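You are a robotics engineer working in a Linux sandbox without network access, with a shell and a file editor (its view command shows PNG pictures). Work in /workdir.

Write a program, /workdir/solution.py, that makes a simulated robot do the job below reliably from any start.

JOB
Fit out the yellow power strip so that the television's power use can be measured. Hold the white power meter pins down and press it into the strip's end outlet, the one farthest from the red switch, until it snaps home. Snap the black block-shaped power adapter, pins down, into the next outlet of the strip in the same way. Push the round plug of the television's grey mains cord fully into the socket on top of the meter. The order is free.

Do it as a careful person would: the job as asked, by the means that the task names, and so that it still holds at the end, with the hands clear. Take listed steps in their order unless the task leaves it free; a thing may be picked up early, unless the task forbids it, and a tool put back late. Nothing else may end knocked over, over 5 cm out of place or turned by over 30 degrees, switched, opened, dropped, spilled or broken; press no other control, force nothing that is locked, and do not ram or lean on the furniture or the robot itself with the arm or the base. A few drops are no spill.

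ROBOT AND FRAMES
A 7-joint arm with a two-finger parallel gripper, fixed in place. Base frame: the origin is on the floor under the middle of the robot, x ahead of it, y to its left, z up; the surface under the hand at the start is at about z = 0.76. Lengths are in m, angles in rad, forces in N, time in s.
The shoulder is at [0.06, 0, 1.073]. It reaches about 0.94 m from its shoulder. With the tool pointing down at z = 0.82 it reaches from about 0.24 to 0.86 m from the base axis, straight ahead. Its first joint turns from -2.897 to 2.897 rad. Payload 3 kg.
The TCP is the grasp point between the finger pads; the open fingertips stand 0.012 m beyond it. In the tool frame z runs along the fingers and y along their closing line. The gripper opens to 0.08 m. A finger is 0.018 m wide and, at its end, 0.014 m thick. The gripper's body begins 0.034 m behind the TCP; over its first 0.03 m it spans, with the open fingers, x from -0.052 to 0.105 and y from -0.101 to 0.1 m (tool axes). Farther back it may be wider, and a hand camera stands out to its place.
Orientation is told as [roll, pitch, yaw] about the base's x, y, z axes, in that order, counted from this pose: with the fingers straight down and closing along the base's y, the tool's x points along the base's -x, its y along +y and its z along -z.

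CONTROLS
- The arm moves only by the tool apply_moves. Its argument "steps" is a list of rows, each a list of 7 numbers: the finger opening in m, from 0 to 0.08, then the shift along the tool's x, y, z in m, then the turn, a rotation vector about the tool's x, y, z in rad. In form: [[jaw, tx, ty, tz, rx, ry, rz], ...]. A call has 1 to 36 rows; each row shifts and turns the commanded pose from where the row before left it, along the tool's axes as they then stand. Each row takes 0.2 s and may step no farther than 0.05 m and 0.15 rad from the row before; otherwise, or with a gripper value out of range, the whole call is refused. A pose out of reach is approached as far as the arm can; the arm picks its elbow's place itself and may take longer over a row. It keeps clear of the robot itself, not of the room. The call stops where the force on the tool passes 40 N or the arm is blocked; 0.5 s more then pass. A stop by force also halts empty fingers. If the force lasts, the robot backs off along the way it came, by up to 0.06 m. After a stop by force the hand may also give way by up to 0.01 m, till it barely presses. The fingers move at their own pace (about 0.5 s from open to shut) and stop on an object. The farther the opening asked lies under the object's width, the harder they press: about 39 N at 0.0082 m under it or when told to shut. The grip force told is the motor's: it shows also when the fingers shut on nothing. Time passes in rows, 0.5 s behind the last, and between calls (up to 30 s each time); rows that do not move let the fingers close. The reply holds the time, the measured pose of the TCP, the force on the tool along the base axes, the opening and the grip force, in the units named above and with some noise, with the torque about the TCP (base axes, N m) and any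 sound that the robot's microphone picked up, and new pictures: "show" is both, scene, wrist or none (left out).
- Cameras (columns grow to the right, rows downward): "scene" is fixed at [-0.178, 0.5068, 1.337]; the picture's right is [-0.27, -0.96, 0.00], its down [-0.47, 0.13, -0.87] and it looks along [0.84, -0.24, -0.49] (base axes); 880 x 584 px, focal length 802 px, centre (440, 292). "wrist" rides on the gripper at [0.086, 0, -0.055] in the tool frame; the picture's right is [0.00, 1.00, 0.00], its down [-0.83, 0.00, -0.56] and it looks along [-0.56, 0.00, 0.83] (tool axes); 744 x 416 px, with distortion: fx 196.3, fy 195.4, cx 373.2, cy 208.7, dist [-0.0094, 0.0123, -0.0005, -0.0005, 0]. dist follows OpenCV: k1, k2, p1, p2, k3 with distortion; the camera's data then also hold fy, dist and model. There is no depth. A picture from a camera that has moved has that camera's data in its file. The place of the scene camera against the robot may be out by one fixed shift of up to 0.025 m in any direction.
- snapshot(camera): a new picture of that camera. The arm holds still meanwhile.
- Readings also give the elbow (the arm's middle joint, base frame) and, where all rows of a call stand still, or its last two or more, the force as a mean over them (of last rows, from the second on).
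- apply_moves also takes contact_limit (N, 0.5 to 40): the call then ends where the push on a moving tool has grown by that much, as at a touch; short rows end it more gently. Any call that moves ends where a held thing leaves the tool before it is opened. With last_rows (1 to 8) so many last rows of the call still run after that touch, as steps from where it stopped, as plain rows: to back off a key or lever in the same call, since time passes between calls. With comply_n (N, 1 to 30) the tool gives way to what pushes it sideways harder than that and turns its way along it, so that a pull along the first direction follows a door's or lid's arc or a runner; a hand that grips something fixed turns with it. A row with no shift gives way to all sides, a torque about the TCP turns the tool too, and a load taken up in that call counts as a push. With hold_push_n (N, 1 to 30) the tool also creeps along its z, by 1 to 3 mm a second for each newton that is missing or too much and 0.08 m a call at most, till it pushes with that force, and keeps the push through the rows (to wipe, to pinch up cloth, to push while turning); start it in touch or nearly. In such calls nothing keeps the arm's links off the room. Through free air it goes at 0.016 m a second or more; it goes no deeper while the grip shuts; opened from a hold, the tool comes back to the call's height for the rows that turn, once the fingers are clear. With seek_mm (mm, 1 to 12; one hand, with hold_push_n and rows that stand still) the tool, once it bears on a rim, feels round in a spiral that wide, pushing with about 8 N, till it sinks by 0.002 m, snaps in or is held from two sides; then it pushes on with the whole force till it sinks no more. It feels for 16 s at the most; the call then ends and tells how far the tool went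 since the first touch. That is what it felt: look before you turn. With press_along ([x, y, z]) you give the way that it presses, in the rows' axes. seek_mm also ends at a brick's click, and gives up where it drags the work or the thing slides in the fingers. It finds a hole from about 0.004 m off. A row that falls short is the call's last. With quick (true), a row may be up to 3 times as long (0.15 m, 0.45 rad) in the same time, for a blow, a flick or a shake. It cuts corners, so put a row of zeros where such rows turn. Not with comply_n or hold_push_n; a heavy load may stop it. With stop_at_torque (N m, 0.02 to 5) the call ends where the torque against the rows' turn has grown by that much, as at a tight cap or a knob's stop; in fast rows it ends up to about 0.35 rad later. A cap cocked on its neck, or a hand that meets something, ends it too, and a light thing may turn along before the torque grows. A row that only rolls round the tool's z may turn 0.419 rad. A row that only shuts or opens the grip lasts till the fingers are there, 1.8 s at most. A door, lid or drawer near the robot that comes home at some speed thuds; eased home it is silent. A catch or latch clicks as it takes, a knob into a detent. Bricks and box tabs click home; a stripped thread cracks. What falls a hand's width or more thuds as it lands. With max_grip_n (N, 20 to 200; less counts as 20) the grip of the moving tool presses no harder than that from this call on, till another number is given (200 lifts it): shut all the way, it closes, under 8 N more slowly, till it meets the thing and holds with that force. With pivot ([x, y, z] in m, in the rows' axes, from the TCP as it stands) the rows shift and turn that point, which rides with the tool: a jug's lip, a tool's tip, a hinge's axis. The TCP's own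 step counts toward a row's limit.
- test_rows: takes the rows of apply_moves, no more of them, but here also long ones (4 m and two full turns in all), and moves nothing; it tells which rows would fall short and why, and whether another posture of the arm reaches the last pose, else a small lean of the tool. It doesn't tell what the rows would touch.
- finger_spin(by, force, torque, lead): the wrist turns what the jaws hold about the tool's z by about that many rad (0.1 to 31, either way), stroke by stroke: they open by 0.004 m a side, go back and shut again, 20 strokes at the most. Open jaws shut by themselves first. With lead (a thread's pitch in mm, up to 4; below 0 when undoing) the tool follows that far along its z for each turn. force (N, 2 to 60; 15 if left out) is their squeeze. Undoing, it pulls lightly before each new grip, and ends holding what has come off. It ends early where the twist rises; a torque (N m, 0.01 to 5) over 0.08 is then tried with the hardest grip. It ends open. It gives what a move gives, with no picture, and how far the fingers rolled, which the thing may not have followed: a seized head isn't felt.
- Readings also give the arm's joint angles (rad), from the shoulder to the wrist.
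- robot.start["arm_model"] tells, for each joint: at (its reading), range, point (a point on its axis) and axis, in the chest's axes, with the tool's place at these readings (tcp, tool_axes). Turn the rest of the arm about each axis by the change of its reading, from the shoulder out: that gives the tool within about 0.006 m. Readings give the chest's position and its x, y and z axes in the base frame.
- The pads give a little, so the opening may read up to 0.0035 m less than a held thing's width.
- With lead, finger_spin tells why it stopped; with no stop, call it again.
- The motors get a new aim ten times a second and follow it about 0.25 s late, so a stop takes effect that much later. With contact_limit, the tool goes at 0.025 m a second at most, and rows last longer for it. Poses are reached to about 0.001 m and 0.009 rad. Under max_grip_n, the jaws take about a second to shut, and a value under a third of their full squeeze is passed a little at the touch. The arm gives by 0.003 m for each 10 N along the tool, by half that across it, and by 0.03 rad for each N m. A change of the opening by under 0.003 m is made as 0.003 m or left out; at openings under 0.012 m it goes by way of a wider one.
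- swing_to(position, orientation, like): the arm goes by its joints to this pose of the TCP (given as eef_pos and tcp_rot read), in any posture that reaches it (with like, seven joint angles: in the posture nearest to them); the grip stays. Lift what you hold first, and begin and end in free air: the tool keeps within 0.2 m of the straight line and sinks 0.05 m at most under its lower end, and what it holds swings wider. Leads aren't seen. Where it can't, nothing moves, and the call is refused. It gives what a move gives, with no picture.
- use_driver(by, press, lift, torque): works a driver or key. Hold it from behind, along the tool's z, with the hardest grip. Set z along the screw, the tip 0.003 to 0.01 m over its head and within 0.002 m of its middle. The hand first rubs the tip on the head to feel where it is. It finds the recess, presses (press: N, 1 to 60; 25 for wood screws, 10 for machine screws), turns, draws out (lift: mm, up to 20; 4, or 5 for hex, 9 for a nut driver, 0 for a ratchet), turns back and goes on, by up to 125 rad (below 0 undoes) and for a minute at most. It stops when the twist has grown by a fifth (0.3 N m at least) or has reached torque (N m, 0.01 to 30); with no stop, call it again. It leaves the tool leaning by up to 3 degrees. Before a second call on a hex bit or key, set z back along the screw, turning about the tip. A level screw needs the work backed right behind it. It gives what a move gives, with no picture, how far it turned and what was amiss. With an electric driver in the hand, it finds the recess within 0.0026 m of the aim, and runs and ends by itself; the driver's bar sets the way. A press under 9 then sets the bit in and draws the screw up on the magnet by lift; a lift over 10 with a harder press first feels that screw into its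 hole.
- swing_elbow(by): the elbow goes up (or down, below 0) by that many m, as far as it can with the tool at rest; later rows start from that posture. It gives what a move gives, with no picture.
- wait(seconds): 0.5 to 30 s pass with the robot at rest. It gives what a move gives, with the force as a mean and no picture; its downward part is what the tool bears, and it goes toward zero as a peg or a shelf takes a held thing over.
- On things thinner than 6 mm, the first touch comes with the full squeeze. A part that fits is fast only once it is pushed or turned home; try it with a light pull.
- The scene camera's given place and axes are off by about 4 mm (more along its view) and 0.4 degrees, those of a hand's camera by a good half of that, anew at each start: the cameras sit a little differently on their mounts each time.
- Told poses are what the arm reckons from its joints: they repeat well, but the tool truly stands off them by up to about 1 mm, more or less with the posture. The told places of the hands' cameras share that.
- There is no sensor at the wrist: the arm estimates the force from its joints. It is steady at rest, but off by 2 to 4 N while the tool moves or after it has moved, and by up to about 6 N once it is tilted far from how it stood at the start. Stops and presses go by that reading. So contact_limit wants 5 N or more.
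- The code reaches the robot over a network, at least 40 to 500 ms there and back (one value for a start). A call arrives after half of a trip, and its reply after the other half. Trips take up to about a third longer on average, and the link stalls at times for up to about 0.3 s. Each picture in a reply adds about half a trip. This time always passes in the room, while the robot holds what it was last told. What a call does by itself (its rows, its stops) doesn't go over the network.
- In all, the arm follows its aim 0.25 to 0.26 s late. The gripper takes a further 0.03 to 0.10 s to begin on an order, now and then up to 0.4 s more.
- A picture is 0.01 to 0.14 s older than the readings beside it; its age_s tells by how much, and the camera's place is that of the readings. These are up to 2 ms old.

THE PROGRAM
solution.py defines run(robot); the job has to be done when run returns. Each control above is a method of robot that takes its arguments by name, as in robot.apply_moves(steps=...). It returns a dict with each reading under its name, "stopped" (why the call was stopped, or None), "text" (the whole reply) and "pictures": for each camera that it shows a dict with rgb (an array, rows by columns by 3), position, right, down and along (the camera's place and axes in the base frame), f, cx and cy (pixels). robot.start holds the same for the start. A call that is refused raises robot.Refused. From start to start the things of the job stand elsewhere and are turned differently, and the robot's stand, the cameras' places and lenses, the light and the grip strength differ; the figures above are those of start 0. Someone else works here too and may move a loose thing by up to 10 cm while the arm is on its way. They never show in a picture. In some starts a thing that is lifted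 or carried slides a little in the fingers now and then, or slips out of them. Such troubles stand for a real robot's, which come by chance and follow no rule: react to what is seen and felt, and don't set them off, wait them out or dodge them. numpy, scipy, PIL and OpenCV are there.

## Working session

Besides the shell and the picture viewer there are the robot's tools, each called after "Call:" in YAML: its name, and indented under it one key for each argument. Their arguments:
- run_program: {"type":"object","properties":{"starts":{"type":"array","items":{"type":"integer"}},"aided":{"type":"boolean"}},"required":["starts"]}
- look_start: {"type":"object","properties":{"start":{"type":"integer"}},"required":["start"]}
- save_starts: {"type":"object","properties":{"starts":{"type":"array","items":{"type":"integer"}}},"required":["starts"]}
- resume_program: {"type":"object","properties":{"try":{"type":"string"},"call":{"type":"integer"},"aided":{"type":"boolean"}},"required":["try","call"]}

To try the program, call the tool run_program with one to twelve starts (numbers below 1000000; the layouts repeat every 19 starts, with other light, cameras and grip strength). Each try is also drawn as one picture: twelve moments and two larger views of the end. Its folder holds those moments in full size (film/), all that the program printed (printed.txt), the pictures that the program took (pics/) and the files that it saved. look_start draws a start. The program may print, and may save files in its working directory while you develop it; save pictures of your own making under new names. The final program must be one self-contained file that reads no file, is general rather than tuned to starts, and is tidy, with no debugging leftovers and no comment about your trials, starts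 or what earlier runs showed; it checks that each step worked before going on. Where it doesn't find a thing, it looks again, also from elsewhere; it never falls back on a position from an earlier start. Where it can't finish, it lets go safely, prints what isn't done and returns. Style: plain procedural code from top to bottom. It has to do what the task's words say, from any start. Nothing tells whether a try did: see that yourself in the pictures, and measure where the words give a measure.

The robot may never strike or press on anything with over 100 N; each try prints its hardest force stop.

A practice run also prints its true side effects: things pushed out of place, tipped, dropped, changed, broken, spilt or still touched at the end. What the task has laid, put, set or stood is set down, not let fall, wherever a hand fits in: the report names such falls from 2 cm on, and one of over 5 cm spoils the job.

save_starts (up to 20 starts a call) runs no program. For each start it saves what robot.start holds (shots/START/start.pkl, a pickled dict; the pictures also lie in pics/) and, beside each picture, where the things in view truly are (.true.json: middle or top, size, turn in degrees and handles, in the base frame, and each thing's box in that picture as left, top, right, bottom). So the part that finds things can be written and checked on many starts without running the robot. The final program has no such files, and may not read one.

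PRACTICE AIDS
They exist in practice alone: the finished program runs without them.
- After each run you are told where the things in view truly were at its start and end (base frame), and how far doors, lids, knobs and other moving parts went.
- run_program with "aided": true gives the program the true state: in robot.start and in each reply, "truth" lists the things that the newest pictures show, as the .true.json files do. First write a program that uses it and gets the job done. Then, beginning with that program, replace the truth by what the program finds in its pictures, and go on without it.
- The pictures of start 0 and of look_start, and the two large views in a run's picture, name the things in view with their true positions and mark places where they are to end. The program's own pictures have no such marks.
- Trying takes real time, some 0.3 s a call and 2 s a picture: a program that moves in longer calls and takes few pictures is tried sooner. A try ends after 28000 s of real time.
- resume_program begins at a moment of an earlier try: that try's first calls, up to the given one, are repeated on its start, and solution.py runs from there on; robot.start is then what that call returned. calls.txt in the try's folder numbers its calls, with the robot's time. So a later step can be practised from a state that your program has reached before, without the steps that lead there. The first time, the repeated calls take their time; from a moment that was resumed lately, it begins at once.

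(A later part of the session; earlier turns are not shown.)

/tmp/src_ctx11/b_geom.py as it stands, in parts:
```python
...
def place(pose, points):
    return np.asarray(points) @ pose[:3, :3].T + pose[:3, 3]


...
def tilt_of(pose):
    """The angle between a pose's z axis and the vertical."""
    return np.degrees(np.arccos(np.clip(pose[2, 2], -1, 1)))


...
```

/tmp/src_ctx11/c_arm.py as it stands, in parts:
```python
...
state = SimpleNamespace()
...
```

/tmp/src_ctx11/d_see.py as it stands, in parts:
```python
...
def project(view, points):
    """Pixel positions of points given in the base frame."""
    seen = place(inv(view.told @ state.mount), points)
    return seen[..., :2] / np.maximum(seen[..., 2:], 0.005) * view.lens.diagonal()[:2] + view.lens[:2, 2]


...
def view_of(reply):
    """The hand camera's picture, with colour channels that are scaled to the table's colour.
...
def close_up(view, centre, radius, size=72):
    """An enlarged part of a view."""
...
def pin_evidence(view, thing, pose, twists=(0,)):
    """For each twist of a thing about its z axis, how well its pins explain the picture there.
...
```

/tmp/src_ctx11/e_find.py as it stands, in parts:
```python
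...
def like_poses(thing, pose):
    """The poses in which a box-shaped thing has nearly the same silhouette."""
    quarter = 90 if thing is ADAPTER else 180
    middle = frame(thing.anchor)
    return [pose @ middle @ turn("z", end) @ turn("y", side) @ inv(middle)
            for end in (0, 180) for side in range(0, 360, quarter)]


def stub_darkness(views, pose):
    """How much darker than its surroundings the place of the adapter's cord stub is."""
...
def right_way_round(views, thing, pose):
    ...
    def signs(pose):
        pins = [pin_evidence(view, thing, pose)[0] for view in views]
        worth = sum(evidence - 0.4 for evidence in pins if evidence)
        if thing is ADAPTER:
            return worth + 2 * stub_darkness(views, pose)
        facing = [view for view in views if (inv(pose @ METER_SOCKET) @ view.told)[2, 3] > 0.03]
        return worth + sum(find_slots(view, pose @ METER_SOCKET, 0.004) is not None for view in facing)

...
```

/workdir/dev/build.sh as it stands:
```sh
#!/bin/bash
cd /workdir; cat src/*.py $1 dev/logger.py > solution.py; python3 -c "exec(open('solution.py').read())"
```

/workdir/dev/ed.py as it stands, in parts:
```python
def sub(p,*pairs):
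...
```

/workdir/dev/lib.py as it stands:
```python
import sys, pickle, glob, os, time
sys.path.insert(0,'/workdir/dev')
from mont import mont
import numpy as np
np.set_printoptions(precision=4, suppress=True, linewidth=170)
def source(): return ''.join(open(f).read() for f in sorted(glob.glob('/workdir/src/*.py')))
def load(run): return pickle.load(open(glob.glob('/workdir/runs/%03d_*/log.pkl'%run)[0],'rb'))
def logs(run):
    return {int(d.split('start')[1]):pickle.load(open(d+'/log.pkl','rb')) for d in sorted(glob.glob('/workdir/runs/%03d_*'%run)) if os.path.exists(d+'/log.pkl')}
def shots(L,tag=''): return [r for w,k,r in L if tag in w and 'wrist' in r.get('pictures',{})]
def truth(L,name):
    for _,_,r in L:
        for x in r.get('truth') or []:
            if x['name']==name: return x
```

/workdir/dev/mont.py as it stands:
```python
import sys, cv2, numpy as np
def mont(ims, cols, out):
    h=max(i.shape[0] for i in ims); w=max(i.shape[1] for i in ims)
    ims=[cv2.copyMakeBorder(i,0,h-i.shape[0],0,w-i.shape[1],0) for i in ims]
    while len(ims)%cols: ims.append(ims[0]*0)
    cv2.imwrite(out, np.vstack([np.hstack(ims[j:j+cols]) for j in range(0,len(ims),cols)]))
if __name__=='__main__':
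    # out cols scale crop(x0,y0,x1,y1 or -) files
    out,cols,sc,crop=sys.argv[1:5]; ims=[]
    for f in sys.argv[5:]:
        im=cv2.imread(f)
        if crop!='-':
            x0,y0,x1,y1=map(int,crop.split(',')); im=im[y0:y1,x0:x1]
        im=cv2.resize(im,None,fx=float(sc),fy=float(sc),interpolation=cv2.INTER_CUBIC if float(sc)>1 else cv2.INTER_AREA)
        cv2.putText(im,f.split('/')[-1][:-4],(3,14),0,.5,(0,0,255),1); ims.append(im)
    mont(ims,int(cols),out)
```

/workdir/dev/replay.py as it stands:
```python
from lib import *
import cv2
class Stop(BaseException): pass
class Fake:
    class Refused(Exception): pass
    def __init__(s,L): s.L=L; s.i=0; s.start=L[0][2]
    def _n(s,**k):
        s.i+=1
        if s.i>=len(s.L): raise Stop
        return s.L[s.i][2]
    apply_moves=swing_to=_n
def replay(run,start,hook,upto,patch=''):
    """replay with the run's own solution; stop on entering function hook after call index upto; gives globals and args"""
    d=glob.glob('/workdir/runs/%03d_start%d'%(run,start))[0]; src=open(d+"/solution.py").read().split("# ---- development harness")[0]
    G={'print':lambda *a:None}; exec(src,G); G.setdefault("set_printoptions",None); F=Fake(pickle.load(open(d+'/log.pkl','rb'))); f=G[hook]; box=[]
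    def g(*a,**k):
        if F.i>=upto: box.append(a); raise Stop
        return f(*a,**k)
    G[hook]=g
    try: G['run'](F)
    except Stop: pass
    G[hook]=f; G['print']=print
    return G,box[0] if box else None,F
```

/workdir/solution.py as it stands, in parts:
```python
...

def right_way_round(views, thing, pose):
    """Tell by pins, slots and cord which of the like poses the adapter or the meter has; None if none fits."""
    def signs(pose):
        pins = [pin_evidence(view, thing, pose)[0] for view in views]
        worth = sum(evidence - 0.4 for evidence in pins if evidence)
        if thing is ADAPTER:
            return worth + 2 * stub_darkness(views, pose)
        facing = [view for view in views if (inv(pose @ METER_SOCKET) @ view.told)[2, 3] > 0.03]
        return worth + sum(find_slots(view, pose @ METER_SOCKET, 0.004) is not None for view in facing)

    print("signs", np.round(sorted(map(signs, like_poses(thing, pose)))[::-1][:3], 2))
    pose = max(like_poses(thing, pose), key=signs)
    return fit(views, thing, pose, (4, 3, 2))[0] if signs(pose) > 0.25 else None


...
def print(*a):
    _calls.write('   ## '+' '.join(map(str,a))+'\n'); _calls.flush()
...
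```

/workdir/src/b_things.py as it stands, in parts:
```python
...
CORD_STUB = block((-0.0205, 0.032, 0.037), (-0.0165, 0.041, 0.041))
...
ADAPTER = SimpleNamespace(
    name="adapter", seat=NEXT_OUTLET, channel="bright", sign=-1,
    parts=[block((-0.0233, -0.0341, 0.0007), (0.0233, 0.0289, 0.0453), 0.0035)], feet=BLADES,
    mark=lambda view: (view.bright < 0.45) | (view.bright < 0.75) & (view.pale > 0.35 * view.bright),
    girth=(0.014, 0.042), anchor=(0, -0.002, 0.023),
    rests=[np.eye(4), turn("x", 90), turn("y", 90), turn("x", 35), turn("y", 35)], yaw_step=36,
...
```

```bash
kill -- -$(cat /tmp/bash_jobs.1000/b82fb72b7fb6/pid); sleep 2; cd /workdir/dev; cat > t74.py <<'E'
# collect right_way_round inputs for the adapter (replies only)
from replay import *
out=[]
for run,s in [(59,3013),(59,3015),(59,3019),(58,3008)]+[(60,s) for s in range(3023,3029)]+[(61,s) for s in (3029,3032,3035,3039)]:
    d='/workdir/runs/%03d_start%d'%(run,s); src=open(d+"/solution.py").read()
    body,h=src.split("# ---- development harness")
    G={'print':lambda *a:None}; exec(body,G); G['_b']=type('B',(),{'print':staticmethod(lambda *a:None)}); G['_truth']=lambda n:{'tilt':0}
    F=Fake(pickle.load(open(d+'/log.pkl','rb'))); F.log=[]; f=G['right_way_round']; vo=G['view_of']
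    def v(reply):
        w=vo(reply); w.reply=reply; return w
    def g(views,thing,pose):
        r=f(views,thing,pose)
        if thing.name=='adapter': out.append((run,s,F.i,[w.reply for w in views],pose,r,G['state'].mount.copy(),G['state'].table))
        if F.i>300 or thing.name!='adapter': raise Stop
        return r
    G['right_way_round']=g; G['view_of']=v
    try: G['run'](F)
    except Stop: pass
    except Exception as e: print(run,s,'err',repr(e)[:100])
    G.clear(); F.L=None
pickle.dump(out,open('/tmp/rwr.pkl','wb'))
E
sed -i 's/    state.mount,state.table=m,tb/    state.mount,state.table=m,tb; views=[view_of(v) for v in views]/' t75.py; time timeout 500 python3 t74.py && python3 t75.py
```

```text
sed: can't read t75.py: No such file or directory

real	2m5.421s
user	2m5.797s
sys	0m3.103s
python3.13: can't open file '/workdir/dev/t75.py': [Errno 2] No such file or directory
```

```bash
cd /workdir/dev; cat > t75.py <<'E'
from lib import *
_p=print; exec(source()); print=lambda *a:None
D=pickle.load(open('/tmp/rwr.pkl','rb')); ims=[]
for n,(run,s,i,views,pose,r,m,tb) in enumerate(D):
    state.mount,state.table=m,tb; views=[view_of(v) for v in views]
    rows=[]
    for p in like_poses(ADAPTER,pose):
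        pins=[pin_evidence(v,ADAPTER,p)[0] for v in views]
        rows.append((sum(e-0.4 for e in pins if e),stub_darkness(views,p),p))
    rows.sort(key=lambda r:-r[0]-2*r[1])
    _p(n,run,s,i,'tilt',round(tilt_of(rows[0][2])),' | '.join('pins %.2f stub %.2f xup %+.0f'%(a,b,p[2,0]) for a,b,p in rows[:2]))
    if n in map(int,sys.argv[1:]):
        for v in views:
            c=close_up(v,place(pose,ADAPTER.anchor),0.065,300); im=np.uint8(np.clip(c.rgb[...,::-1]*1.6,0,255)).copy()
            for (a,b,p),col in zip(rows,((0,0,255),(255,255,0))):
                cv2.polylines(im,[cv2.convexHull(np.int32(project(c,place(p,CORD_STUB))))],True,col)
            ims.append(im)
if ims: mont(ims,6,'/workdir/v/a.png')
E
python3 t75.py
```

```text
0 59 3013 35 tilt 1 pins 0.00 stub 0.35 xup +0 | pins 0.00 stub 0.02 xup -0
1 59 3013 103 tilt 90 pins 3.39 stub 0.36 xup -1 | pins 1.29 stub -0.06 xup +1
2 59 3013 147 tilt 91 pins 3.74 stub 0.35 xup -1 | pins 1.16 stub -0.03 xup +1
3 59 3013 198 tilt 91 pins 3.14 stub 0.32 xup -1 | pins 1.33 stub 0.03 xup +1
4 59 3013 242 tilt 90 pins 3.13 stub 0.30 xup -1 | pins 1.19 stub 0.04 xup +1
5 59 3015 35 tilt 1 pins 0.00 stub 0.38 xup -0 | pins 0.00 stub 0.01 xup +0
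6 59 3015 103 tilt 90 pins 0.87 stub 0.20 xup -1 | pins 1.28 stub -0.04 xup +1
7 59 3015 147 tilt 90 pins 3.68 stub 0.27 xup -1 | pins 1.65 stub -0.05 xup +1
8 59 3015 198 tilt 91 pins 4.09 stub 0.26 xup -1 | pins 1.15 stub 0.07 xup +1
9 59 3015 242 tilt 90 pins 3.34 stub 0.25 xup -1 | pins 0.70 stub 0.06 xup +1
10 59 3019 35 tilt 4 pins 0.00 stub 0.39 xup +0 | pins 0.00 stub 0.04 xup -0
11 59 3019 93 tilt 34 pins 0.00 stub 0.51 xup +0 | pins 0.00 stub 0.03 xup -0
12 59 3019 158 tilt 90 pins 3.11 stub 0.40 xup -1 | pins 1.40 stub 0.03 xup +1
13 59 3019 211 tilt 93 pins 1.82 stub -0.02 xup +1 | pins 1.12 stub 0.28 xup -1
14 59 3019 270 tilt 90 pins 2.52 stub 0.08 xup +1 | pins 0.54 stub 0.32 xup -1
15 58 3008 35 tilt 0 pins 0.00 stub 0.35 xup -0 | pins 0.00 stub 0.02 xup +0
16 58 3008 122 tilt 34 pins 0.00 stub 0.51 xup -0 | pins 0.00 stub 0.09 xup +0
17 60 3023 35 tilt 0 pins 0.00 stub 0.34 xup -0 | pins 0.00 stub 0.02 xup +0
18 60 3023 86 tilt 90 pins 3.77 stub 0.32 xup +1 | pins 1.30 stub 0.07 xup -1
19 60 3023 140 tilt 89 pins 4.07 stub 0.41 xup +1 | pins 1.87 stub 0.05 xup -1
20 60 3024 35 tilt 0 pins 0.00 stub 0.38 xup +0 | pins 0.00 stub 0.01 xup -0
21 60 3024 86 tilt 90 pins 2.12 stub 0.27 xup +1 | pins 0.00 stub 0.13 xup -0
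22 60 3025 35 tilt 1 pins 0.00 stub 0.35 xup -0 | pins 0.00 stub 0.03 xup +0
23 60 3025 86 tilt 90 pins 2.44 stub 0.40 xup -1 | pins 0.92 stub 0.05 xup +1
24 60 3025 138 tilt 89 pins 2.45 stub 0.26 xup -1 | pins 1.13 stub 0.06 xup +1
25 60 3026 35 tilt 1 pins 0.00 stub 0.34 xup +0 | pins 0.00 stub 0.02 xup -0
26 60 3026 86 tilt 90 pins 0.65 stub 0.39 xup +1 | pins 1.27 stub 0.04 xup -1
27 60 3026 140 tilt 89 pins 3.94 stub 0.35 xup +1 | pins 1.81 stub 0.06 xup -1
28 60 3027 35 tilt 0 pins 0.00 stub 0.34 xup +0 | pins 0.00 stub 0.02 xup -0
29 60 3027 86 tilt 90 pins 0.18 stub 0.27 xup +1 | pins 0.00 stub 0.05 xup +0
30 60 3028 35 tilt 1 pins 0.00 stub 0.36 xup -0 | pins 0.00 stub -0.00 xup +0
31 60 3028 86 tilt 90 pins -0.03 stub 0.36 xup +1 | pins 0.00 stub 0.04 xup +0
32 61 3029 39 tilt 1 pins 0.00 stub 0.36 xup +0 | pins 0.00 stub 0.03 xup -0
33 61 3029 90 tilt 91 pins 0.74 stub 0.39 xup -1 | pins 1.11 stub 0.08 xup +1
34 61 3029 142 tilt 90 pins 2.29 stub 0.23 xup -1 | pins 1.05 stub 0.06 xup +1
35 61 3032 39 tilt 1 pins 0.00 stub 0.33 xup +0 | pins 0.00 stub 0.01 xup -0
36 61 3032 90 tilt 90 pins 0.71 stub 0.37 xup -1 | pins 1.26 stub 0.08 xup +1
37 61 3032 142 tilt 89 pins 3.30 stub 0.35 xup -1 | pins 1.97 stub 0.08 xup +1
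38 61 3035 39 tilt 1 pins 0.00 stub 0.36 xup +0 | pins 0.00 stub 0.02 xup -0
39 61 3035 90 tilt 90 pins 3.42 stub 0.40 xup -1 | pins 1.28 stub 0.09 xup +1
40 61 3035 142 tilt 90 pins 3.03 stub 0.24 xup -1 | pins 0.95 stub 0.10 xup +1
41 61 3039 35 tilt 0 pins 0.00 stub 0.36 xup +0 | pins 0.00 stub 0.03 xup -0
42 61 3039 88 tilt 90 pins 1.64 stub 0.07 xup +1 | pins 0.79 stub 0.39 xup -1
43 61 3039 146 tilt 89 pins 1.96 stub 0.10 xup +1 | pins 0.40 stub 0.42 xup -1
44 61 3039 190 tilt 89 pins 1.82 stub 0.08 xup +1 | pins 0.36 stub 0.41 xup -1
45 61 3039 234 tilt 89 pins 1.81 stub 0.09 xup +1 | pins 0.21 stub 0.39 xup -1
46 61 3039 286 tilt 89 pins 2.23 stub 0.11 xup +1 | pins 0.44 stub 0.42 xup -1
47 61 3039 330 tilt 89 pins 2.11 stub 0.10 xup +1 | pins 0.49 stub 0.44 xup -1
```

```bash
cd /workdir/dev; python3 - <<'E'
from ed import sub
sub('e_find.py',("return worth + 2 * stub_darkness(views, pose)","return min(worth / 4, 0.3) + 2 * stub_darkness(views, pose)"))
E
sed -i 's/rows.sort(key=lambda r:-r\[0\]-2\*r\[1\])/rows.sort(key=lambda r:-min(r[0]\/4,.3)-2*r[1])/; s/'"'"'pins %.2f stub %.2f xup %+.0f'"'"'%(a,b,p\[2,0\])/'"'"'%.2f xup %+.0f'"'"'%(min(a\/4,.3)+2*b,p[2,0])/' t75.py; python3 t75.py | awk '$6>5'
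```

```text
1 59 3013 103 tilt 90 1.02 xup -1 | 0.44 xup -0
2 59 3013 147 tilt 91 0.99 xup -1 | 0.40 xup -0
3 59 3013 198 tilt 91 0.95 xup -1 | 0.37 xup +1
4 59 3013 242 tilt 90 0.91 xup -1 | 0.38 xup +1
6 59 3015 103 tilt 90 0.62 xup -1 | 0.23 xup +1
7 59 3015 147 tilt 90 0.85 xup -1 | 0.25 xup +0
8 59 3015 198 tilt 91 0.81 xup -1 | 0.43 xup +1
9 59 3015 242 tilt 90 0.80 xup -1 | 0.30 xup +1
11 59 3019 93 tilt 34 1.02 xup +0 | 0.07 xup -0
12 59 3019 158 tilt 90 1.11 xup -1 | 0.36 xup +1
13 59 3019 211 tilt 93 0.84 xup -1 | 0.26 xup +1
14 59 3019 270 tilt 90 0.78 xup -1 | 0.47 xup +1
16 58 3008 122 tilt 34 1.03 xup -0 | 0.19 xup +0
18 60 3023 86 tilt 90 0.95 xup +1 | 0.44 xup -1
19 60 3023 140 tilt 89 1.12 xup +1 | 0.40 xup -1
21 60 3024 86 tilt 90 0.85 xup +1 | 0.26 xup -0
23 60 3025 86 tilt 90 1.10 xup -1 | 0.33 xup +1
24 60 3025 138 tilt 89 0.82 xup -1 | 0.41 xup +1
26 60 3026 86 tilt 90 0.93 xup +1 | 0.38 xup -1
27 60 3026 140 tilt 89 0.99 xup +1 | 0.42 xup -1
29 60 3027 86 tilt 90 0.58 xup +1 | 0.10 xup +0
31 60 3028 86 tilt 90 0.71 xup +1 | 0.09 xup +0
33 61 3029 90 tilt 91 0.97 xup -1 | 0.44 xup +1
34 61 3029 142 tilt 90 0.77 xup -1 | 0.38 xup +1
36 61 3032 90 tilt 90 0.91 xup -1 | 0.45 xup +1
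37 61 3032 142 tilt 89 1.00 xup -1 | 0.47 xup +1
39 61 3035 90 tilt 90 1.09 xup -1 | 0.48 xup +1
40 61 3035 142 tilt 90 0.78 xup -1 | 0.43 xup +1
42 61 3039 88 tilt 90 0.98 xup -1 | 0.44 xup +1
43 61 3039 146 tilt 89 0.93 xup -1 | 0.50 xup +1
44 61 3039 190 tilt 89 0.90 xup -1 | 0.47 xup +1
45 61 3039 234 tilt 89 0.83 xup -1 | 0.48 xup +1
46 61 3039 286 tilt 89 0.95 xup -1 | 0.52 xup +1
47 61 3039 330 tilt 89 1.00 xup -1 | 0.51 xup +1
```

```bash
cd /workdir; dev/build.sh
```

```text
(no output)
```

Call:
run_program:
  starts: [3040,3041,3042,3043,3044,3045,3046,3047,3048,3049,3050,3051]
  aided: true

```text
start 3040: the program ran to its end; ended at 472 s after 283 calls; force stops 0; side effects: none; picture: runs/062_start3040/film.png
truly, at the start (base frame, m): second board outlet middle [0.493, 0.57, 0.794], turned -33.0 degrees; right board outlet middle [0.6, 0.5, 0.794], turned -33.0 degrees; television plug middle [0.625, 0.359, 0.783], turned 152.0 degrees; meter outlet middle [0.427, 0.337, 0.82], turned -52.0 degrees; meter mode key middle [0.402, 0.4, 0.804], slid to -0.0 (shut 0.0, open 0.001); meter reset key middle [0.416, 0.382, 0.81], slid to -0.0 (shut 0.0, open 0.001); power meter middle [0.409, 0.359, 0.782], turned -52.0 degrees; power adapter middle [0.379, 0.506, 0.791], turned -45.0 degrees; power board switch middle [0.347, 0.664, 0.796], turned to 12.0 degrees (shut -12.0, open 12.0)
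truly, at the end (base frame, m): television plug middle [0.611, 0.512, 0.858], turned -31.0 degrees; meter outlet middle [0.611, 0.51, 0.838], turned -31.0 degrees; meter reset key middle [0.584, 0.549, 0.84], slid to -0.0 (shut 0.0, open 0.001); meter mode key middle [0.563, 0.561, 0.84], slid to -0.0 (shut 0.0, open 0.001); power meter middle [0.58, 0.528, 0.809], turned -31.0 degrees; power adapter middle [0.496, 0.573, 0.811], turned -30.0 degrees; gamepad plug middle [0.756, 0.521, 0.791], turned -91.0 degrees; power board middle [0.483, 0.585, 0.777], turned -30.0 degrees; console power switch middle [0.862, 0.435, 0.832], slid to 0.012 (shut 0.0, open 0.012); gamepad cord middle [0.772, 0.595, 0.767]; game cartridge middle [0.901, 0.474, 0.828], turned -91.0 degrees; sixteen-bit game console middle [0.891, 0.474, 0.794], turned -91.0 degrees; phono plug middle [0.718, 0.736, 0.765], turned -37.0 degrees; adapter cord middle [0.784, 0.702, 0.771]; power board switch middle [0.349, 0.663, 0.796], turned to 12.0 degrees (shut -12.0, open 12.0); phono plug middle [0.731, 0.75, 0.765], turned -27.0 degrees
truly, parts that move: meter mode key slides from 0 (shut) to 1 (open) mm: -0 at the start, -0 to -0 on the way, -0 at the end; meter reset key slides from 0 (shut) to 1 (open) mm: -0 at the start, -0 to -0 on the way, -0 at the end; power board switch turns from -12 (shut) to 12 (open) degrees: 12 at the start, 12 to 12 on the way, 12 at the end; universal remote mute key slides from 0 (shut) to 1 (open) mm: -0 at the start, -0 to -0 on the way, -0 at the end; console power switch slides from 0 (shut) to 12 (open) mm: 12 at the start, 12 to 12 on the way, 12 at the end; console reset button slides from 0 (shut) to 3 (open) mm: -0 at the start, -0 to -0 on the way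, -0 at the end

start 3041: the program ran to its end; ended at 867 s after 474 calls; force stops 0; side effects: none; picture: runs/062_start3041/film.png
truly, at the start (base frame, m): second board outlet middle [0.493, 0.57, 0.794], turned -33.0 degrees; right board outlet middle [0.6, 0.5, 0.794], turned -33.0 degrees; television plug middle [0.587, 0.216, 0.786], turned -72.0 degrees; meter outlet middle [0.427, 0.337, 0.82], turned -52.0 degrees; power adapter middle [0.379, 0.506, 0.791], turned -45.0 degrees; meter mode key middle [0.402, 0.4, 0.804], slid to -0.0 (shut 0.0, open 0.001); meter reset key middle [0.416, 0.382, 0.81], slid to -0.0 (shut 0.0, open 0.001); power meter middle [0.409, 0.359, 0.782], turned -52.0 degrees; power board switch middle [0.347, 0.664, 0.796], turned to 12.0 degrees (shut -12.0, open 12.0); power board middle [0.478, 0.579, 0.777], turned -33.0 degrees
truly, at the end (base frame, m): television plug middle [0.605, 0.501, 0.857], turned -33.0 degrees; meter outlet middle [0.604, 0.5, 0.838], turned -33.0 degrees; meter reset key middle [0.578, 0.54, 0.84], slid to -0.0 (shut 0.0, open 0.001); meter mode key middle [0.558, 0.553, 0.84], slid to -0.0 (shut 0.0, open 0.001); power meter middle [0.573, 0.52, 0.809], turned -33.0 degrees; power adapter middle [0.492, 0.568, 0.811], turned -33.0 degrees; gamepad plug middle [0.756, 0.521, 0.791], turned -91.0 degrees; power board middle [0.479, 0.58, 0.777], turned -33.0 degrees; console power switch middle [0.862, 0.435, 0.832], slid to 0.012 (shut 0.0, open 0.012); gamepad cord middle [0.772, 0.595, 0.767]; console reset button middle [0.862, 0.403, 0.831], slid to -0.0 (shut 0.0, open 0.003); game cartridge middle [0.901, 0.474, 0.828], turned -91.0 degrees; sixteen-bit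 game console middle [0.891, 0.474, 0.794], turned -91.0 degrees; phono plug middle [0.718, 0.736, 0.765], turned -37.0 degrees; adapter cord middle [0.784, 0.7, 0.771]; power board switch middle [0.348, 0.664, 0.796], turned to 12.0 degrees (shut -12.0, open 12.0)
truly, parts that move: meter mode key slides from 0 (shut) to 1 (open) mm: -0 at the start, -0 to -0 on the way, -0 at the end; meter reset key slides from 0 (shut) to 1 (open) mm: -0 at the start, -0 to -0 on the way, -0 at the end; power board switch turns from -12 (shut) to 12 (open) degrees: 12 at the start, 12 to 12 on the way, 12 at the end; console power switch slides from 0 (shut) to 12 (open) mm: 12 at the start, 12 to 12 on the way, 12 at the end; console reset button slides from 0 (shut) to 3 (open) mm: -0 at the start, -0 to -0 on the way, -0 at the end; television remote power key slides from 0 (shut) to 1 (open) mm: -0 at the start, -0 to -0 on the way, -0 at the end; television remote source key slides from 0 (shut) to 1 (open) mm: -0 at the start, -0 to -0 on the way, -0 at the end; television remote one key slides from 0 (shut) to 1 (open) mm: -0 at the start, -0 to -0 on the way, -0 at the end

start 3042: the program ran to its end; ended at 590 s after 337 calls; force stops 0; side effects: none; picture: runs/062_start3042/film.png
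truly, at the start (base frame, m): second board outlet middle [0.564, 0.57, 0.794], turned -33.0 degrees; right board outlet middle [0.671, 0.5, 0.794], turned -33.0 degrees; television plug middle [0.629, 0.297, 0.793], turned -51.0 degrees; meter outlet middle [0.498, 0.336, 0.82], turned -52.0 degrees; meter reset key middle [0.487, 0.381, 0.81], slid to -0.0 (shut 0.0, open 0.001); power meter middle [0.48, 0.359, 0.782], turned -52.0 degrees; meter mode key middle [0.473, 0.4, 0.804], slid to -0.0 (shut 0.0, open 0.001); power adapter middle [0.45, 0.506, 0.791], turned -45.0 degrees; light pen plug middle [0.803, 0.168, 0.767], turned 45.0 degrees
truly, at the end (base frame, m): television plug middle [0.673, 0.496, 0.857], turned -34.0 degrees; meter outlet middle [0.672, 0.496, 0.838], turned -34.0 degrees; meter reset key middle [0.647, 0.536, 0.84], slid to -0.0 (shut 0.0, open 0.001); meter mode key middle [0.627, 0.549, 0.84], slid to -0.0 (shut 0.0, open 0.001); power meter middle [0.642, 0.516, 0.809], turned -34.0 degrees; power adapter middle [0.561, 0.565, 0.811], turned -34.0 degrees; power board middle [0.549, 0.578, 0.777], turned -34.0 degrees; gamepad plug middle [0.826, 0.521, 0.791], turned -91.0 degrees; console power switch middle [0.933, 0.434, 0.832], slid to 0.012 (shut 0.0, open 0.012); gamepad cord middle [0.843, 0.595, 0.767]; console reset button middle [0.932, 0.402, 0.831], slid to -0.0 (shut 0.0, open 0.003); game cartridge middle [0.972, 0.474, 0.828], turned -91.0 degrees; sixteen-bit game console middle [0.962, 0.474, 0.794], turned -91.0 degrees; phono plug middle [0.789, 0.735, 0.765], turned -35.0 degrees; adapter cord middle [0.854, 0.699, 0.771]; phono plug middle [0.802, 0.75, 0.765], turned -27.0 degrees
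truly, parts that move: meter reset key slides from 0 (shut) to 1 (open) mm: -0 at the start, -0 to -0 on the way, -0 at the end; meter mode key slides from 0 (shut) to 1 (open) mm: -0 at the start, -0 to -0 on the way, -0 at the end; power board switch turns from -12 (shut) to 12 (open) degrees: 12 at the start, 12 to 12 on the way, 12 at the end; console power switch slides from 0 (shut) to 12 (open) mm: 12 at the start, 12 to 12 on the way, 12 at the end; console reset button slides from 0 (shut) to 3 (open) mm: -0 at the start, -0 to -0 on the way, -0 at the end; television remote power key slides from 0 (shut) to 1 (open) mm: -0 at the start, -0 to -0 on the way, -0 at the end

start 3043: the program ran to its end; ended at 513 s after 294 calls; force stops 0; side effects: none; picture: runs/062_start3043/film.png
truly, at the start (base frame, m): second board outlet middle [0.493, 0.57, 0.794], turned -33.0 degrees; right board outlet middle [0.6, 0.5, 0.794], turned -33.0 degrees; television plug middle [0.774, 0.25, 0.793], turned 108.0 degrees; meter outlet middle [0.427, 0.336, 0.82], turned -52.0 degrees; power adapter middle [0.379, 0.506, 0.791], turned -45.0 degrees; meter mode key middle [0.402, 0.4, 0.804], slid to -0.0 (shut 0.0, open 0.001); meter reset key middle [0.416, 0.381, 0.81], slid to -0.0 (shut 0.0, open 0.001); power meter middle [0.409, 0.359, 0.782], turned -52.0 degrees; power board switch middle [0.348, 0.664, 0.796], turned to 12.0 degrees (shut -12.0, open 12.0); dust brush middle [-0.035, 0.742, 0.778], turned -31.0 degrees
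truly, at the end (base frame, m): television plug middle [0.603, 0.498, 0.857], turned -34.0 degrees; meter outlet middle [0.602, 0.498, 0.838], turned -34.0 degrees; meter reset key middle [0.577, 0.538, 0.84], slid to -0.0 (shut 0.0, open 0.001); meter mode key middle [0.557, 0.551, 0.84], slid to -0.0 (shut 0.0, open 0.001); power meter middle [0.572, 0.518, 0.809], turned -34.0 degrees; power adapter middle [0.49, 0.567, 0.811], turned -33.0 degrees; gamepad plug middle [0.756, 0.521, 0.791], turned -91.0 degrees; power board middle [0.478, 0.579, 0.777], turned -33.0 degrees; console power switch middle [0.862, 0.434, 0.832], slid to 0.012 (shut 0.0, open 0.012); gamepad cord middle [0.772, 0.595, 0.767]; console reset button middle [0.862, 0.402, 0.831], slid to -0.0 (shut 0.0, open 0.003); game cartridge middle [0.901, 0.474, 0.828], turned -91.0 degrees; sixteen-bit game console middle [0.891, 0.474, 0.794], turned -91.0 degrees; phono plug middle [0.718, 0.735, 0.765], turned -37.0 degrees; adapter cord middle [0.784, 0.7, 0.771]; phono plug middle [0.731, 0.75, 0.765], turned -27.0 degrees
truly, parts that move: meter mode key slides from 0 (shut) to 1 (open) mm: -0 at the start, -0 to -0 on the way, -0 at the end; meter reset key slides from 0 (shut) to 1 (open) mm: -0 at the start, -0 to -0 on the way, -0 at the end; power board switch turns from -12 (shut) to 12 (open) degrees: 12 at the start, 12 to 12 on the way, 12 at the end; console power switch slides from 0 (shut) to 12 (open) mm: 12 at the start, 12 to 12 on the way, 12 at the end; console reset button slides from 0 (shut) to 3 (open) mm: -0 at the start, -0 to -0 on the way, -0 at the end; television remote power key slides from 0 (shut) to 1 (open) mm: -0 at the start, -0 to -0 on the way, -0 at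 the end; television remote source key slides from 0 (shut) to 1 (open) mm: -0 at the start, -0 to -0 on the way, -0 at the end; television remote one key slides from 0 (shut) to 1 (open) mm: -0 at the start, -0 to -0 on the way, -0 at the end

start 3044: the program ran to its end; ended at 1388 s after 786 calls; force stops 0; side effects: none; picture: runs/062_start3044/film.png
truly, at the start (base frame, m): second board outlet middle [0.564, 0.57, 0.794], turned -33.0 degrees; right board outlet middle [0.671, 0.5, 0.794], turned -33.0 degrees; television plug middle [0.636, 0.24, 0.784], turned -172.0 degrees; meter outlet middle [0.498, 0.336, 0.82], turned -52.0 degrees; meter reset key middle [0.487, 0.381, 0.81], slid to -0.0 (shut 0.0, open 0.001); power meter middle [0.48, 0.359, 0.782], turned -52.0 degrees; meter mode key middle [0.473, 0.4, 0.804], slid to -0.0 (shut 0.0, open 0.001); power adapter middle [0.45, 0.506, 0.791], turned -45.0 degrees; power board middle [0.549, 0.579, 0.777], turned -33.0 degrees
truly, at the end (base frame, m): television plug middle [0.676, 0.498, 0.857], turned -33.0 degrees; meter outlet middle [0.675, 0.497, 0.838], turned -33.0 degrees; meter reset key middle [0.649, 0.537, 0.84], slid to -0.0 (shut 0.0, open 0.001); meter mode key middle [0.629, 0.55, 0.84], slid to -0.0 (shut 0.0, open 0.001); power meter middle [0.644, 0.517, 0.809], turned -33.0 degrees; power adapter middle [0.564, 0.566, 0.81], turned -33.0 degrees; power board middle [0.551, 0.578, 0.777], turned -33.0 degrees; gamepad plug middle [0.826, 0.521, 0.791], turned -91.0 degrees; console power switch middle [0.933, 0.434, 0.832], slid to 0.012 (shut 0.0, open 0.012); gamepad cord middle [0.843, 0.595, 0.767]; console reset button middle [0.932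, 0.402, 0.831], slid to -0.0 (shut 0.0, open 0.003); game cartridge middle [0.972, 0.474, 0.828], turned -91.0 degrees; power board switch middle [0.42, 0.663, 0.796], turned to 12.0 degrees (shut -12.0, open 12.0); television mains cord middle [0.895, 0.29, 0.797]; sixteen-bit game console middle [0.962, 0.474, 0.794], turned -91.0 degrees; phono plug middle [0.789, 0.735, 0.765], turned -37.0 degrees
truly, parts that move: meter reset key slides from 0 (shut) to 1 (open) mm: -0 at the start, -0 to -0 on the way, -0 at the end; meter mode key slides from 0 (shut) to 1 (open) mm: -0 at the start, -0 to -0 on the way, -0 at the end; power board switch turns from -12 (shut) to 12 (open) degrees: 12 at the start, 12 to 12 on the way, 12 at the end; universal remote mute key slides from 0 (shut) to 1 (open) mm: -0 at the start, -0 to -0 on the way, -0 at the end; console power switch slides from 0 (shut) to 12 (open) mm: 12 at the start, 12 to 12 on the way, 12 at the end; console reset button slides from 0 (shut) to 3 (open) mm: -0 at the start, -0 to -0 on the way, -0 at the end; television remote power key slides from 0 (shut) to 1 (open) mm: -0 at the start, -0 to -0 on the way, -0 at the end; television remote source key slides from 0 (shut) to 1 (open) mm: -0 at the start, -0 to -0 on the way, -0 at the end

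start 3045: the program ran to its end; ended at 563 s after 299 calls; force stops 0; side effects: none; picture: runs/062_start3045/film.png
truly, at the start (base frame, m): second board outlet middle [0.528, 0.605, 0.794], turned -33.0 degrees; right board outlet middle [0.636, 0.536, 0.794], turned -33.0 degrees; television plug middle [0.695, 0.335, 0.794], turned 168.0 degrees; meter outlet middle [0.462, 0.372, 0.82], turned -52.0 degrees
truly, at the end (base frame, m): television plug middle [0.64, 0.534, 0.858], turned -33.0 degrees; meter outlet middle [0.639, 0.533, 0.838], turned -33.0 degrees; meter reset key middle [0.614, 0.573, 0.84], slid to -0.0 (shut 0.0, open 0.001); meter mode key middle [0.594, 0.587, 0.84], slid to -0.0 (shut 0.0, open 0.001); power meter middle [0.608, 0.553, 0.809], turned -33.0 degrees; power adapter middle [0.527, 0.602, 0.811], turned -33.0 degrees; power board middle [0.515, 0.614, 0.777], turned -33.0 degrees; gamepad plug middle [0.791, 0.556, 0.791], turned -91.0 degrees; console power switch middle [0.898, 0.47, 0.832], slid to 0.012 (shut 0.0, open 0.012); gamepad cord middle [0.808, 0.63, 0.767]; console reset button middle [0.897, 0.438, 0.831], slid to -0.0 (shut 0.0, open 0.003); game cartridge middle [0.936, 0.509, 0.828], turned -91.0 degrees; sixteen-bit game console middle [0.926, 0.509, 0.794], turned -91.0 degrees; phono plug middle [0.754, 0.771, 0.765], turned -37.0 degrees; adapter cord middle [0.819, 0.735, 0.771]; phono plug middle [0.767, 0.785, 0.765], turned -27.0 degrees
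truly, parts that move: meter reset key slides from 0 (shut) to 1 (open) mm: -0 at the start, -0 to -0 on the way, -0 at the end; meter mode key slides from 0 (shut) to 1 (open) mm: -0 at the start, -0 to -0 on the way, -0 at the end; console reset button slides from 0 (shut) to 3 (open) mm: -0 at the start, -0 to -0 on the way, -0 at the end; console power switch slides from 0 (shut) to 12 (open) mm: 12 at the start, 12 to 12 on the way, 12 at the end; power board switch turns from -12 (shut) to 12 (open) degrees: 12 at the start, 12 to 12 on the way, 12 at the end; television remote one key slides from 0 (shut) to 1 (open) mm: -0 at the start, -0 to -0 on the way, -0 at the end; television remote three key slides from 0 (shut) to 1 (open) mm: -0 at the start, -0 to -0 on the way, -0 at the end; television remote source key slides from 0 (shut) to 1 (open) mm: -0 at the start, -0 to -0 on the way, -0 at the end

start 3046: the program ran to its end; ended at 492 s after 291 calls; force stops 0; side effects: none; picture: runs/062_start3046/film.png
truly, at the start (base frame, m): second board outlet middle [0.458, 0.535, 0.794], turned -33.0 degrees; right board outlet middle [0.565, 0.465, 0.794], turned -33.0 degrees; television plug middle [0.54, 0.33, 0.783], turned 62.0 degrees; meter outlet middle [0.391, 0.301, 0.82], turned -52.0 degrees; meter reset key middle [0.381, 0.346, 0.81], slid to -0.0 (shut 0.0, open 0.001); meter mode key middle [0.366, 0.364, 0.804], slid to -0.0 (shut 0.0, open 0.001); power meter middle [0.374, 0.323, 0.782], turned -52.0 degrees; power adapter middle [0.344, 0.471, 0.791], turned -45.0 degrees; power board middle [0.443, 0.544, 0.777], turned -33.0 degrees; power board switch middle [0.312, 0.628, 0.796], turned to 12.0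 degrees (shut -12.0, open 12.0)
truly, at the end (base frame, m): television plug middle [0.568, 0.463, 0.857], turned -33.0 degrees; meter outlet middle [0.567, 0.462, 0.838], turned -33.0 degrees; meter reset key middle [0.542, 0.502, 0.84], slid to -0.0 (shut 0.0, open 0.001); meter mode key middle [0.522, 0.515, 0.84], slid to -0.0 (shut 0.0, open 0.001); power meter middle [0.537, 0.482, 0.809], turned -33.0 degrees; power adapter middle [0.456, 0.531, 0.811], turned -33.0 degrees; gamepad plug middle [0.72, 0.486, 0.791], turned -91.0 degrees; power board middle [0.443, 0.543, 0.777], turned -33.0 degrees; console power switch middle [0.827, 0.399, 0.832], slid to 0.012 (shut 0.0, open 0.012); gamepad cord middle [0.737, 0.559, 0.767]; game cartridge middle [0.866, 0.438, 0.828], turned -91.0 degrees; sixteen-bit game console middle [0.856, 0.438, 0.794], turned -91.0 degrees; phono plug middle [0.683, 0.7, 0.765], turned -36.0 degrees; adapter cord middle [0.748, 0.664, 0.771]; power board switch middle [0.312, 0.628, 0.796], turned to 12.0 degrees (shut -12.0, open 12.0); phono plug middle [0.696, 0.715, 0.765], turned -26.0 degrees
truly, parts that move: meter reset key slides from 0 (shut) to 1 (open) mm: -0 at the start, -0 to -0 on the way, -0 at the end; meter mode key slides from 0 (shut) to 1 (open) mm: -0 at the start, -0 to -0 on the way, -0 at the end; power board switch turns from -12 (shut) to 12 (open) degrees: 12 at the start, 12 to 12 on the way, 12 at the end; console power switch slides from 0 (shut) to 12 (open) mm: 12 at the start, 12 to 12 on the way, 12 at the end; console reset button slides from 0 (shut) to 3 (open) mm: -0 at the start, -0 to -0 on the way, -0 at the end

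start 3047: the program ran to its end; ended at 534 s after 281 calls; force stops 0; side effects: none; picture: runs/062_start3047/film.png
truly, at the start (base frame, m): second board outlet middle [0.493, 0.57, 0.794], turned -33.0 degrees; right board outlet middle [0.6, 0.5, 0.794], turned -33.0 degrees; television plug middle [0.601, 0.346, 0.783], turned 63.0 degrees; meter outlet middle [0.427, 0.336, 0.82], turned -52.0 degrees; light pen plug middle [0.732, 0.168, 0.767], turned 45.0 degrees
truly, at the end (base frame, m): television plug middle [0.603, 0.499, 0.857], turned -33.0 degrees; meter outlet middle [0.603, 0.498, 0.838], turned -33.0 degrees; meter reset key middle [0.577, 0.538, 0.84], slid to -0.0 (shut 0.0, open 0.001); meter mode key middle [0.557, 0.551, 0.84], slid to -0.0 (shut 0.0, open 0.001); power meter middle [0.572, 0.518, 0.809], turned -33.0 degrees; power adapter middle [0.491, 0.566, 0.811], turned -33.0 degrees; gamepad plug middle [0.756, 0.521, 0.791], turned -91.0 degrees; power board middle [0.479, 0.579, 0.777], turned -33.0 degrees; console power switch middle [0.862, 0.434, 0.832], slid to 0.012 (shut 0.0, open 0.012); gamepad cord middle [0.772, 0.595, 0.767]; game cartridge middle [0.901, 0.474, 0.828], turned -91.0 degrees; sixteen-bit game console middle [0.891, 0.474, 0.794], turned -91.0 degrees; phono plug middle [0.718, 0.736, 0.765], turned -35.0 degrees; adapter cord middle [0.784, 0.7, 0.771]; power board switch middle [0.348, 0.664, 0.796], turned to 12.0 degrees (shut -12.0, open 12.0); phono plug middle [0.731, 0.75, 0.765], turned -26.0 degrees
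truly, parts that move: meter reset key slides from 0 (shut) to 1 (open) mm: -0 at the start, -0 to -0 on the way, -0 at the end; meter mode key slides from 0 (shut) to 1 (open) mm: -0 at the start, -0 to -0 on the way, -0 at the end; console reset button slides from 0 (shut) to 3 (open) mm: -0 at the start, -0 to -0 on the way, -0 at the end; console power switch slides from 0 (shut) to 12 (open) mm: 12 at the start, 12 to 12 on the way, 12 at the end; television remote power key slides from 0 (shut) to 1 (open) mm: -0 at the start, -0 to -0 on the way, -0 at the end; television remote source key slides from 0 (shut) to 1 (open) mm: -0 at the start, -0 to -0 on the way, -0 at the end; power board switch turns from -12 (shut) to 12 (open) degrees: 12 at the start, 12 to 12 on the way, 12 at the end

start 3048: the program ran to its end; ended at 606 s after 288 calls; force stops 0; side effects: none; picture: runs/062_start3048/film.png
truly, at the start (base frame, m): second board outlet middle [0.493, 0.57, 0.794], turned -33.0 degrees; right board outlet middle [0.6, 0.5, 0.794], turned -33.0 degrees; television plug middle [0.745, 0.271, 0.793], turned 78.0 degrees; meter outlet middle [0.427, 0.337, 0.82], turned -52.0 degrees; meter reset key middle [0.416, 0.382, 0.81], slid to -0.0 (shut 0.0, open 0.001); power meter middle [0.409, 0.359, 0.782], turned -52.0 degrees; meter mode key middle [0.402, 0.4, 0.804], slid to -0.0 (shut 0.0, open 0.001); power adapter middle [0.379, 0.506, 0.791], turned -45.0 degrees
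truly, at the end (base frame, m): television plug middle [0.603, 0.5, 0.857], turned -33.0 degrees; meter outlet middle [0.603, 0.499, 0.838], turned -33.0 degrees; meter reset key middle [0.577, 0.538, 0.84], slid to -0.0 (shut 0.0, open 0.001); meter mode key middle [0.557, 0.551, 0.84], slid to -0.0 (shut 0.0, open 0.001); power meter middle [0.572, 0.518, 0.809], turned -33.0 degrees; power adapter middle [0.491, 0.567, 0.812], turned -33.0 degrees; gamepad plug middle [0.756, 0.521, 0.791], turned -91.0 degrees; power board middle [0.479, 0.579, 0.777], turned -33.0 degrees; console power switch middle [0.862, 0.435, 0.832], slid to 0.012 (shut 0.0, open 0.012); gamepad cord middle [0.772, 0.595, 0.767]; console reset button middle [0.862, 0.403, 0.831], slid to -0.0 (shut 0.0, open 0.003); game cartridge middle [0.901, 0.474, 0.828], turned -91.0 degrees; sixteen-bit game console middle [0.891, 0.474, 0.794], turned -91.0 degrees; phono plug middle [0.718, 0.736, 0.765], turned -35.0 degrees; adapter cord middle [0.783, 0.7, 0.771]; phono plug middle [0.731, 0.75, 0.765], turned -27.0 degrees
truly, parts that move: meter reset key slides from 0 (shut) to 1 (open) mm: -0 at the start, -0 to -0 on the way, -0 at the end; meter mode key slides from 0 (shut) to 1 (open) mm: -0 at the start, -0 to -0 on the way, -0 at the end; power board switch turns from -12 (shut) to 12 (open) degrees: 12 at the start, 12 to 12 on the way, 12 at the end; console power switch slides from 0 (shut) to 12 (open) mm: 12 at the start, 12 to 12 on the way, 12 at the end; console reset button slides from 0 (shut) to 3 (open) mm: -0 at the start, -0 to -0 on the way, -0 at the end; universal remote mute key slides from 0 (shut) to 1 (open) mm: -0 at the start, -0 to -0 on the way, -0 at the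 end; universal remote louder key slides from 0 (shut) to 1 (open) mm: -0 at the start, -0 to -0 on the way, -0 at the end; television remote power key slides from 0 (shut) to 1 (open) mm: -0 at the start, -0 to -0 on the way, -0 at the end

start 3049: the program ran to its end; ended at 553 s after 292 calls; force stops 0; side effects: none; picture: runs/062_start3049/film.png
truly, at the start (base frame, m): second board outlet middle [0.528, 0.535, 0.794], turned -33.0 degrees; right board outlet middle [0.636, 0.465, 0.794], turned -33.0 degrees; television plug middle [0.664, 0.383, 0.793], turned -105.0 degrees; meter outlet middle [0.462, 0.301, 0.82], turned -52.0 degrees; dust brush middle [0.0, 0.707, 0.778], turned -31.0 degrees; power adapter middle [0.414, 0.471, 0.791], turned -45.0 degrees
truly, at the end (base frame, m): television plug middle [0.638, 0.463, 0.857], turned -34.0 degrees; meter outlet middle [0.637, 0.462, 0.838], turned -33.0 degrees; meter reset key middle [0.612, 0.502, 0.84], slid to -0.0 (shut 0.0, open 0.001); meter mode key middle [0.592, 0.515, 0.84], slid to -0.0 (shut 0.0, open 0.001); power meter middle [0.607, 0.482, 0.809], turned -33.0 degrees; power adapter middle [0.526, 0.531, 0.811], turned -33.0 degrees; gamepad plug middle [0.791, 0.486, 0.791], turned -91.0 degrees; power board middle [0.514, 0.543, 0.777], turned -33.0 degrees; console power switch middle [0.898, 0.399, 0.832], slid to 0.012 (shut 0.0, open 0.012); gamepad cord middle [0.808, 0.559, 0.767]; game cartridge middle [0.936, 0.438, 0.828], turned -91.0 degrees; sixteen-bit game console middle [0.926, 0.438, 0.794], turned -91.0 degrees; phono plug middle [0.753, 0.7, 0.765], turned -37.0 degrees; adapter cord middle [0.819, 0.665, 0.771]; phono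 plug middle [0.767, 0.715, 0.765], turned -27.0 degrees; phono plug middle [0.884, 0.277, 0.765], turned 164.0 degrees
truly, parts that move: power board switch turns from -12 (shut) to 12 (open) degrees: 12 at the start, 12 to 12 on the way, 12 at the end; meter mode key slides from 0 (shut) to 1 (open) mm: -0 at the start, -0 to -0 on the way, -0 at the end; meter reset key slides from 0 (shut) to 1 (open) mm: -0 at the start, -0 to -0 on the way, -0 at the end; universal remote mute key slides from 0 (shut) to 1 (open) mm: -0 at the start, -0 to -0 on the way, -0 at the end; console power switch slides from 0 (shut) to 12 (open) mm: 12 at the start, 12 to 12 on the way, 12 at the end; console reset button slides from 0 (shut) to 3 (open) mm: -0 at the start, -0 to -0 on the way, -0 at the end; universal remote right key slides from 0 (shut) to 1 (open) mm: -0 at the start, -0 to -0 on the way, -0 at the end; universal remote av key slides from 0 (shut) to 1 (open) mm: -0 at the start, -0 to -0 on the way, -0 at the end

start 3050: the program ran to its end; ended at 507 s after 301 calls; force stops 0; side effects: none; picture: runs/062_start3050/film.png
truly, at the start (base frame, m): second board outlet middle [0.458, 0.535, 0.794], turned -33.0 degrees; right board outlet middle [0.565, 0.465, 0.794], turned -33.0 degrees; television plug middle [0.474, 0.344, 0.793], turned -153.0 degrees; meter outlet middle [0.396, 0.302, 0.82], turned -50.0 degrees; dust brush middle [-0.071, 0.707, 0.778], turned -31.0 degrees; power board switch middle [0.312, 0.628, 0.796], turned to 12.0 degrees (shut -12.0, open 12.0); power adapter middle [0.344, 0.471, 0.791], turned -45.0 degrees; phono plug middle [0.205, 0.832, 0.765], turned 127.0 degrees; meter mode key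 middle [0.369, 0.364, 0.804], slid to -0.0 (shut 0.0, open 0.001)
truly, at the end (base frame, m): television plug middle [0.568, 0.453, 0.857], turned -34.0 degrees; meter outlet middle [0.568, 0.452, 0.838], turned -34.0 degrees; meter reset key middle [0.543, 0.492, 0.84], slid to -0.0 (shut 0.0, open 0.001); meter mode key middle [0.523, 0.506, 0.84], slid to -0.0 (shut 0.0, open 0.001); power meter middle [0.537, 0.473, 0.809], turned -34.0 degrees; power adapter middle [0.458, 0.524, 0.811], turned -35.0 degrees; gamepad plug middle [0.72, 0.486, 0.791], turned -91.0 degrees; power board middle [0.446, 0.536, 0.777], turned -35.0 degrees; console power switch middle [0.827, 0.399, 0.832], slid to 0.012 (shut 0.0, open 0.012); gamepad cord middle [0.737, 0.559, 0.767]; console reset button middle [0.826, 0.367, 0.831], slid to -0.0 (shut 0.0, open 0.003); game cartridge middle [0.866, 0.438, 0.828], turned -91.0 degrees; sixteen-bit game console middle [0.856, 0.438, 0.794], turned -91.0 degrees; phono plug middle [0.683, 0.7, 0.765], turned -37.0 degrees; power board switch middle [0.317, 0.624, 0.796], turned to 12.0 degrees (shut -12.0, open 12.0); adapter cord middle [0.748, 0.664, 0.771]
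truly, parts that move: power board switch turns from -12 (shut) to 12 (open) degrees: 12 at the start, 12 to 12 on the way, 12 at the end; meter mode key slides from 0 (shut) to 1 (open) mm: -0 at the start, -0 to -0 on the way, -0 at the end; meter reset key slides from 0 (shut) to 1 (open) mm: -0 at the start, -0 to -0 on the way, -0 at the end; universal remote louder key slides from 0 (shut) to 1 (open) mm: -0 at the start, -0 to -0 on the way, -0 at the end; console power switch slides from 0 (shut) to 12 (open) mm: 12 at the start, 12 to 12 on the way, 12 at the end; console reset button slides from 0 (shut) to 3 (open) mm: -0 at the start, -0 to -0 on the way, -0 at the end; universal remote mute key slides from 0 (shut) to 1 (open) mm: -0 at the start, -0 to -0 on the way, -0 at the end; television remote power key slides from 0 (shut) to 1 (open) mm: -0 at the start, -0 to -0 on the way, -0 at the end

start 3051: the program ran to its end; ended at 554 s after 308 calls; force stops 0; side effects: none; picture: runs/062_start3051/film.png
truly, at the start (base frame, m): second board outlet middle [0.493, 0.57, 0.794], turned -33.0 degrees; right board outlet middle [0.6, 0.5, 0.794], turned -33.0 degrees; television plug middle [0.497, 0.233, 0.793], turned -105.0 degrees; meter outlet middle [0.427, 0.336, 0.82], turned -52.0 degrees; power meter middle [0.409, 0.359, 0.782], turned -52.0 degrees; meter reset key middle [0.416, 0.381, 0.81], slid to -0.0 (shut 0.0, open 0.001); meter mode key middle [0.402, 0.4, 0.804], slid to -0.0 (shut 0.0, open 0.001)
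truly, at the end (base frame, m): television plug middle [0.603, 0.499, 0.857], turned -33.0 degrees; meter outlet middle [0.603, 0.498, 0.838], turned -33.0 degrees; meter reset key middle [0.577, 0.538, 0.84], slid to -0.0 (shut 0.0, open 0.001); meter mode key middle [0.557, 0.551, 0.84], slid to -0.0 (shut 0.0, open 0.001); power meter middle [0.572, 0.518, 0.809], turned -33.0 degrees; power adapter middle [0.491, 0.567, 0.811], turned -33.0 degrees; gamepad plug middle [0.756, 0.521, 0.791], turned -91.0 degrees; power board middle [0.479, 0.579, 0.777], turned -33.0 degrees; console power switch middle [0.862, 0.434, 0.832], slid to 0.012 (shut 0.0, open 0.012); gamepad cord middle [0.772, 0.595, 0.767]; console reset button middle [0.862, 0.402, 0.831], slid to -0.0 (shut 0.0, open 0.003); game cartridge middle [0.901, 0.474, 0.828], turned -91.0 degrees; sixteen-bit game console middle [0.891, 0.474, 0.794], turned -91.0 degrees; phono plug middle [0.718, 0.736, 0.765], turned -36.0 degrees; adapter cord middle [0.784, 0.7, 0.771]; phono plug middle [0.731, 0.75, 0.765], turned -27.0 degrees
truly, parts that move: meter reset key slides from 0 (shut) to 1 (open) mm: -0 at the start, -0 to -0 on the way, -0 at the end; meter mode key slides from 0 (shut) to 1 (open) mm: -0 at the start, -0 to -0 on the way, -0 at the end; console reset button slides from 0 (shut) to 3 (open) mm: -0 at the start, -0 to -0 on the way, -0 at the end; console power switch slides from 0 (shut) to 12 (open) mm: 12 at the start, 12 to 12 on the way, 12 at the end; power board switch turns from -12 (shut) to 12 (open) degrees: 12 at the start, 12 to 12 on the way, 12 at the end; universal remote mute key slides from 0 (shut) to 1 (open) mm: -0 at the start, -0 to -0 on the way, -0 at the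 end; universal remote louder key slides from 0 (shut) to 1 (open) mm: -0 at the start, -0 to -0 on the way, -0 at the end; television remote power key slides from 0 (shut) to 1 (open) mm: -0 at the start, -0 to -0 on the way, -0 at the end
```

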